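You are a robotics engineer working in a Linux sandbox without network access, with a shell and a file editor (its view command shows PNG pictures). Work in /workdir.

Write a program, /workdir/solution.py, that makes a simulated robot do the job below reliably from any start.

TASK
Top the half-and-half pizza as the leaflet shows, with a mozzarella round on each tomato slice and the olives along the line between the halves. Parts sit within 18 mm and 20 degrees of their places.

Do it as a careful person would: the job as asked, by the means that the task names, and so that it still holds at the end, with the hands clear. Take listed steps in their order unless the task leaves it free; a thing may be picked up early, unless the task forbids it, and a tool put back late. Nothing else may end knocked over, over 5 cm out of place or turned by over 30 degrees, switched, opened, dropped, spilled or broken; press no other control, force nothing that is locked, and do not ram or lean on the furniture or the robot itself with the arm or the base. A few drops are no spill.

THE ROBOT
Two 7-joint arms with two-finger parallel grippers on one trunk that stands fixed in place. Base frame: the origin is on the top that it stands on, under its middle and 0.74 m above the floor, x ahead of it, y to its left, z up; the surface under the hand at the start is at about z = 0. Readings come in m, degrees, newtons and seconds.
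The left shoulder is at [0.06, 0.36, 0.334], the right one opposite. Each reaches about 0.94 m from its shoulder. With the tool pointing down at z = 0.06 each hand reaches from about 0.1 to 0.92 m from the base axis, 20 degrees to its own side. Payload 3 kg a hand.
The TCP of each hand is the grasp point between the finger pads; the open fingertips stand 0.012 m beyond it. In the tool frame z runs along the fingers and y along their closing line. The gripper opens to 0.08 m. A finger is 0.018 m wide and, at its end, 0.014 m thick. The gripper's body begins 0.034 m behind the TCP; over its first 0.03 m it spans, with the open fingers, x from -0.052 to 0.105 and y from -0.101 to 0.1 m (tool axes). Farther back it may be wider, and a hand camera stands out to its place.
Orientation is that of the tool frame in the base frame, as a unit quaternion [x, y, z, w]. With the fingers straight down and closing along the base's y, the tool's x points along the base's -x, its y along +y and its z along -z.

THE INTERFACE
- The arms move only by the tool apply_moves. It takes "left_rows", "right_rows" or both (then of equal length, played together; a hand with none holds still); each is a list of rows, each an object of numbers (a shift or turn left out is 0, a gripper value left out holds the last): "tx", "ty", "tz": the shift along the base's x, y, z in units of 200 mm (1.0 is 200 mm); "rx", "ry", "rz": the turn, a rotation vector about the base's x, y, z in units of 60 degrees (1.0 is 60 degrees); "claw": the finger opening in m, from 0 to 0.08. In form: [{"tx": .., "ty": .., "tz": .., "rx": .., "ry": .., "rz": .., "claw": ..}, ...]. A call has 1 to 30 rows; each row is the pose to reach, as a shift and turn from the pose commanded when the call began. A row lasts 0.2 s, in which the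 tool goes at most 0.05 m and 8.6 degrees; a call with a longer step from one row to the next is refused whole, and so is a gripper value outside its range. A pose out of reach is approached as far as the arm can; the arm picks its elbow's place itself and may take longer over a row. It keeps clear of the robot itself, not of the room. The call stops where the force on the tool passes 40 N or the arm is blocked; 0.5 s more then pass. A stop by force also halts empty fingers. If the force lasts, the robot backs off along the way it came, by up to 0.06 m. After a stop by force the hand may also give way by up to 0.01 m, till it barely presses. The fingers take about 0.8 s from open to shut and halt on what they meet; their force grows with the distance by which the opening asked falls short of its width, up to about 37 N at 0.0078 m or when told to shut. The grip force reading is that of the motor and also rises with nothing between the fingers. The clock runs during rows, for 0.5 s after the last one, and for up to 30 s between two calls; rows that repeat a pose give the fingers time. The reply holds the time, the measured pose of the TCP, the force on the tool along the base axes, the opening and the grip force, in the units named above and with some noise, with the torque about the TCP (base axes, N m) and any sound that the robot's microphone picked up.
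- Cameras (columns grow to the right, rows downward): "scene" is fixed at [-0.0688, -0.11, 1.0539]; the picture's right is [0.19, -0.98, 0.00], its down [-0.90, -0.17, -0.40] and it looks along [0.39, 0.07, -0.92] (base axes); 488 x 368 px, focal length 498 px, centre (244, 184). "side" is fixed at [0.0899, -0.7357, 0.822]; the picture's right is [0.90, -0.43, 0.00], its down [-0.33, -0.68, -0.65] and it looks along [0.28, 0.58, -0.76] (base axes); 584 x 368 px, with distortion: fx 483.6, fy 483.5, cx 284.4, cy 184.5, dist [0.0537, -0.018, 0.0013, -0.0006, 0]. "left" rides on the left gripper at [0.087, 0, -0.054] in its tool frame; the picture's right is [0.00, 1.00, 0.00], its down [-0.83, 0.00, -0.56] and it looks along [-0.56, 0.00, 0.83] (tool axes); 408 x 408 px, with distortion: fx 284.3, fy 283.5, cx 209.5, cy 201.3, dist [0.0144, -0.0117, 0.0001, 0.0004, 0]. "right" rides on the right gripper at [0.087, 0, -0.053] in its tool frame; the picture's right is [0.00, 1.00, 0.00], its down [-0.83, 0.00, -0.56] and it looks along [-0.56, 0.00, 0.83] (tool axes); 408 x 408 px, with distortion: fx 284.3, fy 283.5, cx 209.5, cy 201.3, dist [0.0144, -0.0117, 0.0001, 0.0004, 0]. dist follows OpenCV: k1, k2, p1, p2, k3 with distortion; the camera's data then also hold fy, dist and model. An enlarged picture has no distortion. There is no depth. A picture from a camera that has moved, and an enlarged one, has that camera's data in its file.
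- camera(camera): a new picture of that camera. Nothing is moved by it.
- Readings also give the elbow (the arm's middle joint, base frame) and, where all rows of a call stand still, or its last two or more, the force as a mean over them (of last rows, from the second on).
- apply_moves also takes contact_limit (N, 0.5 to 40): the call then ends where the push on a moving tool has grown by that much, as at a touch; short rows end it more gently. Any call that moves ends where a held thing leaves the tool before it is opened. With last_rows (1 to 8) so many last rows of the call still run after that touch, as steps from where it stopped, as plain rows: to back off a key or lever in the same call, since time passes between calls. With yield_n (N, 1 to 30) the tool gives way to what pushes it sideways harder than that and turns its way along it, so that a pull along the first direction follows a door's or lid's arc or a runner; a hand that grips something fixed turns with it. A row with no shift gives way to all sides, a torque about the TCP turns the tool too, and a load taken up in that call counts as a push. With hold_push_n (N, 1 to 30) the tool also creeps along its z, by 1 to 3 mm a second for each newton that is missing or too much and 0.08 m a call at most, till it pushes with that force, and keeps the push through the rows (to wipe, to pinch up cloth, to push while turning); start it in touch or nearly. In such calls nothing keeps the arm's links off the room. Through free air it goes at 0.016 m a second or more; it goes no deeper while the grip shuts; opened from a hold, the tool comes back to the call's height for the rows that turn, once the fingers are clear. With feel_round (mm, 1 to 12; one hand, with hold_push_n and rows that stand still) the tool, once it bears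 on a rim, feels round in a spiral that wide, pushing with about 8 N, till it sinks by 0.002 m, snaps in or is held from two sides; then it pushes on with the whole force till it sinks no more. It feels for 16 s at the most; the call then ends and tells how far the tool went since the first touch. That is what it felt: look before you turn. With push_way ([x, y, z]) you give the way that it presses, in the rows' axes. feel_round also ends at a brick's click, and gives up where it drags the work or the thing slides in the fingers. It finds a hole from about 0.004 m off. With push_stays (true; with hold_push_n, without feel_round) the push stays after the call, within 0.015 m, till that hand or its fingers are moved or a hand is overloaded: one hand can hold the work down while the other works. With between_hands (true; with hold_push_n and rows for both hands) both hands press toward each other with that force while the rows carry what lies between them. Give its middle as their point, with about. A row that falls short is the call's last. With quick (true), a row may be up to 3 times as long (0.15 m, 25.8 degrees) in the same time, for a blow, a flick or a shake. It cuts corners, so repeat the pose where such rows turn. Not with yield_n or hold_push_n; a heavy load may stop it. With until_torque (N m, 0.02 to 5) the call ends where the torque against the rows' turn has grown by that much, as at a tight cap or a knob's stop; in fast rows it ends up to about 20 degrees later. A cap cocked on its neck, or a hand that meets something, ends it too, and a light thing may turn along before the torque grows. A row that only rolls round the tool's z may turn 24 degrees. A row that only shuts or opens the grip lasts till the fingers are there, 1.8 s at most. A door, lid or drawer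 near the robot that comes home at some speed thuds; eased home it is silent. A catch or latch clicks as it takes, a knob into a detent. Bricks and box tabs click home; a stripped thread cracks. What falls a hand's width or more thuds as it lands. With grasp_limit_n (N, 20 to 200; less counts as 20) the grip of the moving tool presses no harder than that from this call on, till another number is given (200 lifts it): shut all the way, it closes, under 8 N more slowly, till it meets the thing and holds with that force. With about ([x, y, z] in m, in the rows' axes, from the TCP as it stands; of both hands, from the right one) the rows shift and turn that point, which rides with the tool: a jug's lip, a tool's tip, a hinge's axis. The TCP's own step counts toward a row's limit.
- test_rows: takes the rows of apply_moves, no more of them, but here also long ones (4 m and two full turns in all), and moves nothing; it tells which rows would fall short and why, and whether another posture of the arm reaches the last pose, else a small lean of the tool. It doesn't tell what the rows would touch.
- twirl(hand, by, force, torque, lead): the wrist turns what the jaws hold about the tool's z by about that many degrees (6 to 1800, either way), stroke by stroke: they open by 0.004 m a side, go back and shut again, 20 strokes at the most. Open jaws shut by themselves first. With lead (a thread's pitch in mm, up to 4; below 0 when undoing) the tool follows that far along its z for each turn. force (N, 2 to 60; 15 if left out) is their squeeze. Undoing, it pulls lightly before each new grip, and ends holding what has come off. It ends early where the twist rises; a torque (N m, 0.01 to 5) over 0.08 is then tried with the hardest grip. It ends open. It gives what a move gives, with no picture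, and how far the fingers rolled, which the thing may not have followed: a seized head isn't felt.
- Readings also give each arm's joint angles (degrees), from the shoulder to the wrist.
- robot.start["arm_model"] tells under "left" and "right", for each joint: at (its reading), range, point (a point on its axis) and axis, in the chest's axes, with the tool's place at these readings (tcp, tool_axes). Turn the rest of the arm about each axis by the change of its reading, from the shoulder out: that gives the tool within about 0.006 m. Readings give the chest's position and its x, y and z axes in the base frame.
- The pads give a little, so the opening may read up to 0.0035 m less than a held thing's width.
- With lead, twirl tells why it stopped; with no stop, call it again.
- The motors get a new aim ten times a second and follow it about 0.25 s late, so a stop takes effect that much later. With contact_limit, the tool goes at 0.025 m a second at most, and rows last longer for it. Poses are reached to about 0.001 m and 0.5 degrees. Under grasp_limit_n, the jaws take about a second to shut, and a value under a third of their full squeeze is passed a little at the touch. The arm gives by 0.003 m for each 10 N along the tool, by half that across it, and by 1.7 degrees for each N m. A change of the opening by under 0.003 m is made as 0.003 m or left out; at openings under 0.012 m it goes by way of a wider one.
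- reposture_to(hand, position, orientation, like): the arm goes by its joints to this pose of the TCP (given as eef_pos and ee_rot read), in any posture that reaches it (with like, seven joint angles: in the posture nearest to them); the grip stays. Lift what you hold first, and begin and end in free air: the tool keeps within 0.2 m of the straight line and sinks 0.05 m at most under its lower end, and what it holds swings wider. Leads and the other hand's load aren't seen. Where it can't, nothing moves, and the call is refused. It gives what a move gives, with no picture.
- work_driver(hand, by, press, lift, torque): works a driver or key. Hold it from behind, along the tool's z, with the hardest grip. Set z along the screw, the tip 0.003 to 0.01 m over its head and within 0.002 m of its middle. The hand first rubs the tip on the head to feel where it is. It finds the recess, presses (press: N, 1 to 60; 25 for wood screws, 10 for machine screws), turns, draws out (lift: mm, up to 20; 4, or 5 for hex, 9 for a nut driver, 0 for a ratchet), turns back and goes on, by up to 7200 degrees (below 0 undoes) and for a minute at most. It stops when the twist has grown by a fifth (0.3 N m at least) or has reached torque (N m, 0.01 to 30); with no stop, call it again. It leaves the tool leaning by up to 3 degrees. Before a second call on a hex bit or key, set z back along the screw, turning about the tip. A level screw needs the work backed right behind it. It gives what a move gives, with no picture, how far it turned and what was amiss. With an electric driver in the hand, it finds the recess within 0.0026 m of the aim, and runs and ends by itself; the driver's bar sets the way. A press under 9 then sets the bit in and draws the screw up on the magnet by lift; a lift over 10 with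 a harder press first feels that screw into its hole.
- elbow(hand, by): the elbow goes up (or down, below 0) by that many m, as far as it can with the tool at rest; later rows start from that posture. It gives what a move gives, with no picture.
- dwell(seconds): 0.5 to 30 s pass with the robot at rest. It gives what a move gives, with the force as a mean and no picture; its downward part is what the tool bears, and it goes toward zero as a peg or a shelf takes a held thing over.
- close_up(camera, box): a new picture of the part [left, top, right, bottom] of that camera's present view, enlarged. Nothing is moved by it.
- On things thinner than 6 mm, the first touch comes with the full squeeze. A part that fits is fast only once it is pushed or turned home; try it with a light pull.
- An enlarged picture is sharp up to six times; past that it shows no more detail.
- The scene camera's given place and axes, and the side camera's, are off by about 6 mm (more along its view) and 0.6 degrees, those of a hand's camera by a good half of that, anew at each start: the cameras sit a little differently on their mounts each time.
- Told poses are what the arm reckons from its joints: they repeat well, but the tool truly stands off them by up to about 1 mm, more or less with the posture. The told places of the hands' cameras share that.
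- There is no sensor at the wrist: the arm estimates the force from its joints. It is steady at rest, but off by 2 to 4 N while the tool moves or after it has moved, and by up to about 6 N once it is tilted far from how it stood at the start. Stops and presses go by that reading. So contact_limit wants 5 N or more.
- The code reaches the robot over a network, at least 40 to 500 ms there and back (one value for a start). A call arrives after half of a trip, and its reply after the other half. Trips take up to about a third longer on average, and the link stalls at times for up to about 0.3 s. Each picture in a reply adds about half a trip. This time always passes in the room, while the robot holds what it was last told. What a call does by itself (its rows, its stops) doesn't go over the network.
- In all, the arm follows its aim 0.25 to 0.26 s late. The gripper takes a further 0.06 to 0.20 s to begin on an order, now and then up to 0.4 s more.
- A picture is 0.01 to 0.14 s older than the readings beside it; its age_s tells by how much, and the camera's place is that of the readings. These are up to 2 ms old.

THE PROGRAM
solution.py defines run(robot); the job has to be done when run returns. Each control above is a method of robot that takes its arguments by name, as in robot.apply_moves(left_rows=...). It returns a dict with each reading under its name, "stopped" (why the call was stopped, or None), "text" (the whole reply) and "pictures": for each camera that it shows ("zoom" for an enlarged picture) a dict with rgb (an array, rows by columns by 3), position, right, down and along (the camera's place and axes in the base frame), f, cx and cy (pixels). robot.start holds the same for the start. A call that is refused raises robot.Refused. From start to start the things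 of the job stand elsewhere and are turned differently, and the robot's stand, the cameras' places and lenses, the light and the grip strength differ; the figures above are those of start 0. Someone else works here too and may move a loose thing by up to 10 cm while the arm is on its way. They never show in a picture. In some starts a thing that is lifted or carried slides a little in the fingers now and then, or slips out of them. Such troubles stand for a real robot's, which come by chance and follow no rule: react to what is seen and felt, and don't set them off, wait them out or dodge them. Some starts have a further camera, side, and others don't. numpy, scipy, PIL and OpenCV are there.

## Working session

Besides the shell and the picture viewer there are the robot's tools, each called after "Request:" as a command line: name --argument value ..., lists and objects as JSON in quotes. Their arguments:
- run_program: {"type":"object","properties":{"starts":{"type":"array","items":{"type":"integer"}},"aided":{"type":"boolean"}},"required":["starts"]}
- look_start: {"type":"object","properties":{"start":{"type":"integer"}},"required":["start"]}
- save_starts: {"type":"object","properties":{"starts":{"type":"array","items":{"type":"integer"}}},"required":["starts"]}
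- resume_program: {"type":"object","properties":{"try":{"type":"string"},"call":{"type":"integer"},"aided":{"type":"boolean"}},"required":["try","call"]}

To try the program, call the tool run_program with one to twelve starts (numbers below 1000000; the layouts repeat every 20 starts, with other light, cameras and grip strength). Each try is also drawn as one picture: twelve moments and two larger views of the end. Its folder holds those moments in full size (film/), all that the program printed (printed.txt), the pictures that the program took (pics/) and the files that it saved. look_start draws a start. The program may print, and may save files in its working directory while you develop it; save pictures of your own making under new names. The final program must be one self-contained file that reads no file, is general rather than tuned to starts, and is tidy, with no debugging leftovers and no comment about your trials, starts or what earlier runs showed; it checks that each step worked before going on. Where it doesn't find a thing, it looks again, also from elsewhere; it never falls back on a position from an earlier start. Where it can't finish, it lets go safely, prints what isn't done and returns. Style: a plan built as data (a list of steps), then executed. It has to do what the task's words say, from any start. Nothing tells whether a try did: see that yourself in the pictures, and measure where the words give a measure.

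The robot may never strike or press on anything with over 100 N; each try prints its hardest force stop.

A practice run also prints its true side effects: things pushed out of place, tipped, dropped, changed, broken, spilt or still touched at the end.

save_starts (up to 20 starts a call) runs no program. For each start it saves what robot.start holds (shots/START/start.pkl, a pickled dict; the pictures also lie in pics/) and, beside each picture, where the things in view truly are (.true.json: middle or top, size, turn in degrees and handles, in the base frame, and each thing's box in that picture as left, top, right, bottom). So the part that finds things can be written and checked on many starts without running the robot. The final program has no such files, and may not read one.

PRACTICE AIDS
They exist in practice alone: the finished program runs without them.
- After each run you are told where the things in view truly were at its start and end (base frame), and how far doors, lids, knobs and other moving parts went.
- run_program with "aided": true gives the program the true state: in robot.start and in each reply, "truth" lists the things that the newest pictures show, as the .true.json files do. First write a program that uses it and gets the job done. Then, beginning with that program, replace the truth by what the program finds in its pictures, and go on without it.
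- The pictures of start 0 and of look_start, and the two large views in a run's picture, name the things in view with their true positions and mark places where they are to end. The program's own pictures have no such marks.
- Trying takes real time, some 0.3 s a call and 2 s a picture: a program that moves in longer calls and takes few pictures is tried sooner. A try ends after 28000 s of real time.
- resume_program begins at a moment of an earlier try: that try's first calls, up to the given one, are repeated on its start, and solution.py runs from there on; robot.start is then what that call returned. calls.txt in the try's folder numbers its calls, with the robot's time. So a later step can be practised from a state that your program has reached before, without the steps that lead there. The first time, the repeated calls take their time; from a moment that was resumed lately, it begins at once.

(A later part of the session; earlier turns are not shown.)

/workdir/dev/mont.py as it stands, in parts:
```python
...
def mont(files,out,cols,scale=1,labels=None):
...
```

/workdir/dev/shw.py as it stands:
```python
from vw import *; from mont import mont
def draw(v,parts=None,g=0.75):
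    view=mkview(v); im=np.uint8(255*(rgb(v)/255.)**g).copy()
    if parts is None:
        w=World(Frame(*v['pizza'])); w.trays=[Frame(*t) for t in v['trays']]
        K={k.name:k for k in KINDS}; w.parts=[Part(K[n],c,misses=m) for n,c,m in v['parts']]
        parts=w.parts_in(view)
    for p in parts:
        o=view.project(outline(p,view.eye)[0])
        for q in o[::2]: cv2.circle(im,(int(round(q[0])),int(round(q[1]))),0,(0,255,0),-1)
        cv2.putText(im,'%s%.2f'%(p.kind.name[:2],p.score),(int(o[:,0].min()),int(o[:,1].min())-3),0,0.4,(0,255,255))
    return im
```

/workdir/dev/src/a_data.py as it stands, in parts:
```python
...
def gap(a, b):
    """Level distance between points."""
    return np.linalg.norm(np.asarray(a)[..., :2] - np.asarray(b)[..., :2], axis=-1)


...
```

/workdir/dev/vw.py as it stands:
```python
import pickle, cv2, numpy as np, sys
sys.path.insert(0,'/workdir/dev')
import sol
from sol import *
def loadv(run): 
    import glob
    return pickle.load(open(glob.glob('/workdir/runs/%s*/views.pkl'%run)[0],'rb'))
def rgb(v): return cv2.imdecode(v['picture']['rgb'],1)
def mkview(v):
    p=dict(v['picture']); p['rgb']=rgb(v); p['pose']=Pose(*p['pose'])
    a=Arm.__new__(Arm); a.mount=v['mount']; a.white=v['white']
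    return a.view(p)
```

Request:
run_program --starts '[8,9,10]' --aided true

```text
start 8: the program ran to its end; ended at 8360 s after 3792 calls; force stops 0; side effects: none; picture: runs/020_start8/film.png
truly, at the start (base frame, m): calabresa slice middle [0.229, 0.267, 0.009], turned -156.0 degrees; calabresa slice middle [0.292, 0.284, 0.009], turned -95.0 degrees; calabresa slice middle [0.35, 0.298, 0.009], turned -80.0 degrees; calabresa slice middle [0.412, 0.317, 0.009], turned -109.0 degrees; mushroom cap middle [0.277, 0.178, 0.012], turned -145.0 degrees; mushroom cap middle [0.348, 0.195, 0.012], turned 28.0 degrees; mushroom cap middle [0.412, 0.212, 0.012], turned 45.0 degrees; tomato slice middle [0.322, -0.47, 0.009], turned 144.0 degrees; tomato slice middle [0.382, -0.458, 0.009], turned -150.0 degrees; tomato slice middle [0.44, -0.448, 0.009], turned -73.0 degrees; tomato slice middle [0.503, -0.439, 0.009], turned -100.0 degrees; mozzarella round middle [0.311, -0.409, 0.01], turned -59.0 degrees; mozzarella round middle [0.373, -0.4, 0.01], turned -140.0 degrees; mozzarella round middle [0.434, -0.39, 0.01], turned 82.0 degrees; mozzarella round middle [0.495, -0.38, 0.01], turned 11.0 degrees; black olive middle [0.333, -0.351, 0.014], turned -122.0 degrees
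truly, at the end (base frame, m): calabresa slice middle [0.298, -0.041, 0.026], turned 163.0 degrees; calabresa slice middle [0.347, -0.001, 0.026], turned -136.0 degrees; calabresa slice middle [0.411, -0.003, 0.026], turned -125.0 degrees; calabresa slice middle [0.46, -0.043, 0.026], turned -83.0 degrees; mushroom cap middle [0.34, -0.059, 0.029], turned -102.0 degrees; mushroom cap middle [0.379, -0.04, 0.029], turned 23.0 degrees; mushroom cap middle [0.419, -0.061, 0.029], turned 53.0 degrees; tomato slice middle [0.297, -0.133, 0.026], turned 105.0 degrees; tomato slice middle [0.345, -0.174, 0.026], turned -61.0 degrees; tomato slice middle [0.408, -0.174, 0.026], turned 56.0 degrees; tomato slice middle [0.455, -0.129, 0.026], turned -115.0 degrees; mozzarella round middle [0.407, -0.17, 0.037], turned -26.0 degrees; mozzarella round middle [0.456, -0.135, 0.037], turned -64.0 degrees; mozzarella round middle [0.436, -0.16, 0.036], turned -69.0 degrees; mozzarella round middle [0.467, -0.167, 0.031], turned 38.0 degrees; black olive middle [0.378, -0.088, 0.032], turned -7.0 degrees
take the olive
olive at 97 mm, 180 degrees: no way was found to take the olive
olive at 97 mm, 180 degrees: no way was found to take the olive
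olive at 97 mm, 180 degrees: no way was found to take the olive
olive at 97 mm, 180 degrees: no way was found to take the olive
olive at 97 mm, 180 degrees: no way was found to take the olive
olive at 97 mm, 180 degrees: no way was found to take the olive
olive at 97 mm, 180 degrees: no way was found to take the olive
mozzarella round at 92 mm, -110 degrees: no way was found to take the mozzarella round
mozzarella round at 92 mm, -110 degrees: no way was found to take the mozzarella round
mozzarella round at 92 mm, -110 degrees: no way was found to take the mozzarella round
mozzarella round at 92 mm, -110 degrees: no way was found to take the mozzarella round
mozzarella round at 92 mm, -110 degrees: no way was found to take the mozzarella round
mozzarella round at 92 mm, -110 degrees: no way was found to take the mozzarella round
mozzarella round at 92 mm, -110 degrees: no way was found to take the mozzarella round
mozzarella round at 92 mm, -110 degrees: no way was found to take the mozzarella round
mozzarella round at 92 mm, -150 degrees: no way was found to take the mozzarella round
mozzarella round at 92 mm, -150 degrees: no way was found to take the mozzarella round
mozzarella round at 92 mm, -150 degrees: no way was found to take the mozzarella round
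mozzarella round at 92 mm, -150 degrees: no way was found to take the mozzarella round
mozzarella round at 92 mm, -150 degrees: the mozzarella round is not where it was
mozzarella round at 92 mm, -150 degrees: no way was found to take the mozzarella round
mozzarella round at 92 mm, -150 degrees: no way was found to take the mozzarella round
mozzarella round at 92 mm, -150 degrees: no way was found to take the mozzarella round
olive at 97 mm, 180 degrees: no way was found to take the olive
olive at 97 mm, 180 degrees: no way was found to take the olive
olive at 97 mm, 180 degrees: no way was found to take the olive
olive at 97 mm, 180 degrees: no way was found to take the olive
olive at 97 mm, 180 degrees: no way was found to take the olive
olive at 97 mm, 180 degrees: no way was found to take the olive
olive at 97 mm, 180 degrees: no way was found to take the olive
olive at 97 mm, 180 degrees: no way was found to take the olive
Not done: mozzarella round at 92 mm, -110 degrees
Not done: mozzarella round at 92 mm, -150 degrees
Not done: olive at 97 mm, 180 degrees

start 9: the program ran to its end; ended at 4997 s after 2451 calls; force stops 0; side effects: none; picture: runs/020_start9/film.png
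truly, at the start (base frame, m): calabresa slice middle [0.231, 0.282, 0.009], turned -169.0 degrees; calabresa slice middle [0.296, 0.285, 0.009], turned -108.0 degrees; calabresa slice middle [0.355, 0.286, 0.009], turned -93.0 degrees; calabresa slice middle [0.42, 0.291, 0.009], turned -122.0 degrees; mushroom cap middle [0.258, 0.185, 0.012], turned -158.0 degrees; mushroom cap middle [0.33, 0.185, 0.012], turned 15.0 degrees; mushroom cap middle [0.397, 0.188, 0.012], turned 33.0 degrees; tomato slice middle [0.307, -0.509, 0.009], turned 156.0 degrees; tomato slice middle [0.364, -0.484, 0.009], turned -138.0 degrees; tomato slice middle [0.418, -0.462, 0.009], turned -62.0 degrees; tomato slice middle [0.478, -0.441, 0.009], turned -88.0 degrees; mozzarella round middle [0.284, -0.451, 0.01], turned -47.0 degrees; mozzarella round middle [0.343, -0.429, 0.01], turned -128.0 degrees; mozzarella round middle [0.4, -0.407, 0.01], turned 94.0 degrees; mozzarella round middle [0.459, -0.385, 0.01], turned 23.0 degrees; black olive middle [0.294, -0.39, 0.014], turned -110.0 degrees
truly, at the end (base frame, m): calabresa slice middle [0.3, -0.042, 0.026], turned -169.0 degrees; calabresa slice middle [0.349, -0.002, 0.026], turned -142.0 degrees; calabresa slice middle [0.412, -0.004, 0.026], turned -134.0 degrees; calabresa slice middle [0.46, -0.044, 0.026], turned -149.0 degrees; mushroom cap middle [0.341, -0.059, 0.029], turned -133.0 degrees; mushroom cap middle [0.38, -0.041, 0.029], turned -34.0 degrees; mushroom cap middle [0.422, -0.061, 0.029], turned 65.0 degrees; tomato slice middle [0.299, -0.135, 0.026], turned -166.0 degrees; tomato slice middle [0.346, -0.177, 0.026], turned -63.0 degrees; tomato slice middle [0.409, -0.177, 0.026], turned 46.0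 degrees; tomato slice middle [0.459, -0.136, 0.026], turned -97.0 degrees; mozzarella round middle [0.298, -0.134, 0.037], turned 18.0 degrees; mozzarella round middle [0.347, -0.178, 0.037], turned -82.0 degrees; mozzarella round middle [0.41, -0.176, 0.037], turned 130.0 degrees; mozzarella round middle [0.459, -0.137, 0.037], turned 79.0 degrees; black olive middle [0.313, -0.072, 0.031], turned -29.0 degrees
now lies on the row's line, as far along as the tool got
calabresa slice at 93 mm, 70 degrees: stopped in row 9 (left hand): the force on the tool changed by as much as was asked; the commanded pose now lies on the row's line, as far along as the tool got
calabresa slice at 93 mm, 70 degrees: DROP injected at [411 -4] r 91
calabresa slice at 93 mm, 150 degrees: DROP injected at [357 194] r 284
calabresa slice at 93 mm, 150 degrees: DROP injected at [341 50] r 143
calabresa slice at 93 mm, 150 degrees: stopped in row 9 (left hand): the force on the tool changed by as much as was asked; the commanded pose now lies on the row's line, as far along as the tool got
mozzarella round at 92 mm, -30 degrees: DROP injected at [469 -178] r 126
olive at 0 mm, 0 degrees: DROP injected at [409 -224] r 138
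olive at 97 mm, 180 degrees: DROP injected at [294 -97] r 85
olive at 97 mm, 180 degrees: no way was found to take the olive
olive at 97 mm, 180 degrees: no way was found to take the olive
olive at 97 mm, 180 degrees: no way was found to take the olive
olive at 97 mm, 180 degrees: no way was found to take the olive
olive at 97 mm, 180 degrees: no way was found to take the olive
olive at 97 mm, 180 degrees: no way was found to take the olive
olive at 97 mm, 180 degrees: no way was found to take the olive
olive at 97 mm, 180 degrees: stopped in row 10 (left hand): the force on the tool changed by as much as was asked; the commanded pose now lies on the row's line, as far along as the tool got
olive at 97 mm, 180 degrees: no way was found to take the olive
olive at 97 mm, 180 degrees: no way was found to take the olive
olive at 97 mm, 180 degrees: no way was found to take the olive
olive at 97 mm, 180 degrees: no way was found to take the olive
olive at 97 mm, 180 degrees: no way was found to take the olive
olive at 97 mm, 180 degrees: no way was found to take the olive
olive at 97 mm, 180 degrees: no way was found to take the olive
olive at 97 mm, 180 degrees: no way was found to take the olive
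olive at 97 mm, 180 degrees: no way was found to take the olive
olive at 97 mm, 180 degrees: no way was found to take the olive
olive at 97 mm, 180 degrees: no way was found to take the olive
olive at 97 mm, 180 degrees: no way was found to take the olive
olive at 97 mm, 180 degrees: no way was found to take the olive
olive at 97 mm, 180 degrees: no way was found to take the olive
olive at 97 mm, 180 degrees: no way was found to take the olive
Not done: olive at 97 mm, 180 degrees

start 10: the program ran to its end; ended at 6638 s after 3965 calls; force stops 0; side effects: none; picture: runs/020_start10/film.png
truly, at the start (base frame, m): calabresa slice middle [0.22, 0.283, 0.009], turned -177.0 degrees; calabresa slice middle [0.284, 0.276, 0.009], turned -117.0 degrees; calabresa slice middle [0.343, 0.268, 0.009], turned -101.0 degrees; calabresa slice middle [0.408, 0.263, 0.009], turned -130.0 degrees; mushroom cap middle [0.233, 0.182, 0.012], turned -166.0 degrees; mushroom cap middle [0.304, 0.172, 0.012], turned 6.0 degrees; mushroom cap middle [0.37, 0.165, 0.012], turned 24.0 degrees; tomato slice middle [0.303, -0.435, 0.009], turned 121.0 degrees; tomato slice middle [0.363, -0.447, 0.009], turned -173.0 degrees; tomato slice middle [0.421, -0.46, 0.009], turned -96.0 degrees; tomato slice middle [0.482, -0.477, 0.009], turned -122.0 degrees; mozzarella round middle [0.316, -0.375, 0.01], turned -81.0 degrees; mozzarella round middle [0.377, -0.39, 0.01], turned -163.0 degrees; mozzarella round middle [0.437, -0.405, 0.01], turned 59.0 degrees; mozzarella round middle [0.498, -0.419, 0.01], turned -12.0 degrees; black olive middle [0.359, -0.33, 0.014], turned -145.0 degrees
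truly, at the end (base frame, m): calabresa slice middle [0.302, -0.042, 0.026], turned 104.0 degrees; calabresa slice middle [0.35, -0.002, 0.026], turned -148.0 degrees; calabresa slice middle [0.413, -0.001, 0.026], turned 3.0 degrees; calabresa slice middle [0.462, -0.044, 0.026], turned -99.0 degrees; mushroom cap middle [0.341, -0.061, 0.029], turned -114.0 degrees; mushroom cap middle [0.382, -0.04, 0.029], turned -38.0 degrees; mushroom cap middle [0.421, -0.062, 0.029], turned 72.0 degrees; tomato slice middle [0.301, -0.135, 0.026], turned -164.0 degrees; tomato slice middle [0.348, -0.176, 0.026], turned -64.0 degrees; tomato slice middle [0.41, -0.18, 0.026], turned 68.0 degrees; tomato slice middle [0.461, -0.137, 0.026], turned -163.0 degrees; mozzarella round middle [0.41, -0.179, 0.037], turned -50.0 degrees; mozzarella round middle [0.301, -0.135, 0.037], turned -114.0 degrees; mozzarella round middle [0.349, -0.177, 0.037], turned 6.0 degrees; mozzarella round middle [0.461, -0.138, 0.037], turned 25.0 degrees; black olive middle [0.382, -0.089, 0.032], turned -105.0 degrees
s was asked; the commanded pose now lies on the row's line, as far along as the tool got
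mozzarella round at 92 mm, -110 degrees: stopped in row 7 (right hand): the force on the tool changed by as much as was asked; the commanded pose now lies on the row's line, as far along as the tool got
mozzarella round at 92 mm, -110 degrees: DROP injected at [405 -249] r 161
olive at 97 mm, 0 degrees: DROP injected at [490 -132] r 117
olive at 97 mm, 0 degrees: no way was found to take the olive
olive at 97 mm, 0 degrees: DROP injected at [480 -136] r 110
olive at 97 mm, 0 degrees: no way was found to take the olive
olive at 97 mm, 0 degrees: stopped in row 10 (right hand): the force on the tool changed by as much as was asked; the commanded pose now lies on the row's line, as far along as the tool got
olive at 97 mm, 0 degrees: no way was found to take the olive
olive at 0 mm, 0 degrees: no way was found to take the olive
olive at 97 mm, 180 degrees: no way was found to take the olive
olive at 97 mm, 180 degrees: no way was found to take the olive
olive at 97 mm, 180 degrees: no way was found to take the olive
olive at 97 mm, 180 degrees: no way was found to take the olive
olive at 97 mm, 180 degrees: no way was found to take the olive
olive at 97 mm, 180 degrees: no way was found to take the olive
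olive at 97 mm, 180 degrees: no way was found to take the olive
olive at 97 mm, 180 degrees: no way was found to take the olive
olive at 97 mm, 180 degrees: no way was found to take the olive
olive at 97 mm, 180 degrees: no way was found to take the olive
olive at 97 mm, 180 degrees: no way was found to take the olive
olive at 97 mm, 180 degrees: no way was found to take the olive
olive at 97 mm, 180 degrees: no way was found to take the olive
olive at 97 mm, 180 degrees: no way was found to take the olive
olive at 97 mm, 180 degrees: no way was found to take the olive
olive at 97 mm, 180 degrees: no way was found to take the olive
olive at 97 mm, 180 degrees: no way was found to take the olive
olive at 97 mm, 180 degrees: no way was found to take the olive
olive at 97 mm, 180 degrees: no way was found to take the olive
olive at 97 mm, 180 degrees: no way was found to take the olive
olive at 97 mm, 180 degrees: no way was found to take the olive
olive at 97 mm, 180 degrees: no way was found to take the olive
olive at 97 mm, 180 degrees: no way was found to take the olive
olive at 97 mm, 180 degrees: no way was found to take the olive
Not done: olive at 97 mm, 180 degrees
```

```bash
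cd /workdir/dev; for s in 8 9 10; do echo == $s; grep -E 'MISHAP|STRAY|SEARCH|Trace' ../runs/020_start$s/log.txt | grep -v "STRAY \[\] true \[\]" | sed 's/MISHAP call//; s/stopped in row [0-9]* (\(.\)[a-z]* hand): the force.*/TOUCH \1/; s/no way was found to take the/NOWAY/; s/DROP injected at/DROP/' | awk '{k=$0; gsub(/[0-9.-]+/,"",k); if(k!=p) print; p=k}' | cut -c1-150 | head -30; done; python3 -c "
from shw import *
ims=[]
for s in (8,9,10):
    V=loadv('020_start%d'%s); c=V[-1]['pizza'][0]
    v=[v for v in V if v['tag']=='visit' and v['picture']['pose'][0][2]>0.19 and gap(v['picture']['pose'][0],c)<0.03][-1]
    ims.append(cv2.resize(draw(v)[0:330,40:370],None,fx=1.5,fy=1.5))
mont(ims,'/tmp/m.png',3)
"
```

```text
== 8
   111 DROP [422 53] r 148
  STRAY [('[425 73 9]', 14, 0.78, 'err[-0.1 0.1 -3.2] tilt 23')] true []
   170 DROP [382 130] r 219
  STRAY [('[381 149 17]', 6, 0.86, 'err[-0.9 0.8 -0.4] tilt 0')] true []
   204 DROP [373 74] r 163
  STRAY [('[376 91 4]', 0, 0.82, 'err[-0.5 1.4 -0.5] tilt 0')] true []
   315 DROP [365 148] r 238
  STRAY [('[361 165 12]', 0, 0.82, 'err[-0.3 0.6 0.0] tilt 0')] true []
   366 the mushroom cap is not where it was
   414 DROP [512 -341] r 285
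  STRAY [('[513 -363 8]', 0, 0.86, 'err[1.7 -2.1 -8.5] tilt 22')] true []
   454 DROP [489 -204] r 159
  STRAY [('[492 -226 4]', 0, 0.81, 'err[1.2 -0.1 -6.5] tilt 17')] true []
   497 the tomato slice was lost on the way
  STRAY [('[492 -226 4]', 0, 0.82, 'err[0.9 -0.2 -6.5] tilt 17')] true []
   646 DROP [463 -148] r 102
  STRAY [('[471 -174 32]', 18, 0.67, 'err[0.0 -0.7 -0.0] tilt 17')] true []
   675 TOUCH l
   678 NOWAY mozzarella round
   695 DROP [462 -162] r 110
  STRAY [('[471 -172 31]', 14, 0.67, 'err[0.9 -0.7 0.3] tilt 16'), ('[446 -168 35]', 63, 0.37, 'err[5.0 -0.1 -0.6] tilt 90')] true [('[441 -168 36]', 
   715 NOWAY mozzarella round
   732 DROP [457 -164] r 108
  STRAY [('[471 -171 31]', 15, 0.71, 'err[1.0 -1.1 0.3] tilt 16'), ('[454 -197 34]', 21, 0.6, 'err[-0.1 -2.2 0.1] tilt 23'), ('[445 -167 35]', 62, 0.4
   752 NOWAY mozzarella round
  SEARCH 776
  STRAY [] true [('[454 -195 34]', 23), ('[441 -167 36]', 90), ('[470 -170 31]', 16)]
  STRAY [('[469 228 26]', 66, 0.89, 'err?'), ('[484 219 6]', 69, 0.86, 'err?')] true [('[454 -195 34]', 23), ('[441 -167 36]', 90), ('[470 -170 31]', 
  STRAY [('[469 228 26]', 66, 0.89, 'err?'), ('[484 219 6]', 69, 0.86, 'err?'), ('[547 -459 16]', 48, 0.7, 'err?')] true [('[454 -195 34]', 23), ('[44
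   832 NOWAY mozzarella round
== 9
   78 DROP [472 146] r 253
  STRAY [('[468 161 16]', 7, 0.74, 'err[-0.6 0.1 -0.6] tilt 0')] true []
   103 something is in the way of the calabresa slice
   150 DROP [422 109] r 202
  STRAY [('[420 125 13]', 25, 0.75, 'err[-0.8 -0.0 -0.4] tilt 25')] true []
   176 TOUCH l
   205 DROP [411 -4] r 91
  STRAY [('[412 11 26]', 0, 0.72, 'err[-1.1 0.5 0.5] tilt 0')] true []
   300 DROP [357 194] r 284
  STRAY [('[346 74 12]', 23, 0.69, 'err[-0.4 1.0 0.0] tilt 25')] true []
   354 TOUCH l
   559 DROP [469 -178] r 126
  STRAY [('[499 -226 6]', 0, 0.78, 'err[0.8 0.2 0.0] tilt 180')] true []
   707 DROP [409 -224] r 138
  STRAY [('[407 -241 22]', 0, 0.69, 'err?')] true []
   764 DROP [294 -97] r 85
  STRAY [('[313 -71 32]', 0, 0.79, 'err[-0.2 0.7 1.0] tilt 121')] true []
   784 NOWAY olive
  SEARCH 784
  STRAY [] true [('[313 -72 31]', 121)]
  STRAY [('[312 -70 32]', 0, 0.56, 'err[-1.3 1.5 1.0] tilt 121')] true []
   867 NOWAY olive
  SEARCH 867
  STRAY [] true [('[313 -72 31]', 121)]
  STRAY [('[312 -70 32]', 0, 0.56, 'err[-1.3 1.6 1.0] tilt 121')] true []
   950 NOWAY olive
  SEARCH 950
  STRAY [] true [('[313 -72 31]', 121)]
  STRAY [('[312 -70 32]', 0, 0.58, 'err[-1.3 1.8 1.0] tilt 121')] true []
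   1033 NOWAY olive
== 10
   94 the calabresa slice is not where it was
   119 DROP [362 176] r 266
  STRAY [('[390 98 13]', 26, 0.79, 'err[0.2 -0.3 -0.2] tilt 25')] true []
   176 TOUCH l
   251 DROP [354 94] r 186
  STRAY [('[353 114 17]', 4, 0.82, 'err[0.4 -1.0 -0.0] tilt 0')] true []
   349 DROP [310 70] r 174
  STRAY [('[299 92 8]', 0, 0.77, 'err[0.2 -0.5 0.0] tilt 0')] true []
   443 DROP [433 -421] r 335
   488 TOUCH r
   514 something is in the way of the tomato slice
   537 DROP [444 -291] r 211
  STRAY [('[441 -313 8]', 0, 0.88, 'err[0.8 0.1 -6.5] tilt 17')] true []
   679 DROP [442 -320] r 238
   696 TOUCH r
   776 DROP [405 -249] r 161
  STRAY [('[418 -273 6]', 0, 0.86, 'err[-0.4 -0.7 0.0] tilt 0')] true []
   853 DROP [490 -132] r 117
  STRAY [('[487 -156 32]', 0, 0.61, 'err?')] true []
   873 NOWAY olive
   896 DROP [480 -136] r 110
  STRAY [('[488 -155 32]', 0, 0.57, 'err?'), ('[449 -182 32]', 0, 0.46, 'err?')] true []
   916 NOWAY olive
   925 TOUCH r
  STRAY [('[489 -153 32]', 0, 0.6, 'err?'), ('[449 -183 32]', 0, 0.54, 'err?')] true []
   940 NOWAY olive
  SEARCH 990
  STRAY [('[488 -153 32]', 0, 0.61, 'err?')] true []
   1122 NOWAY olive
  SEARCH 1122
```

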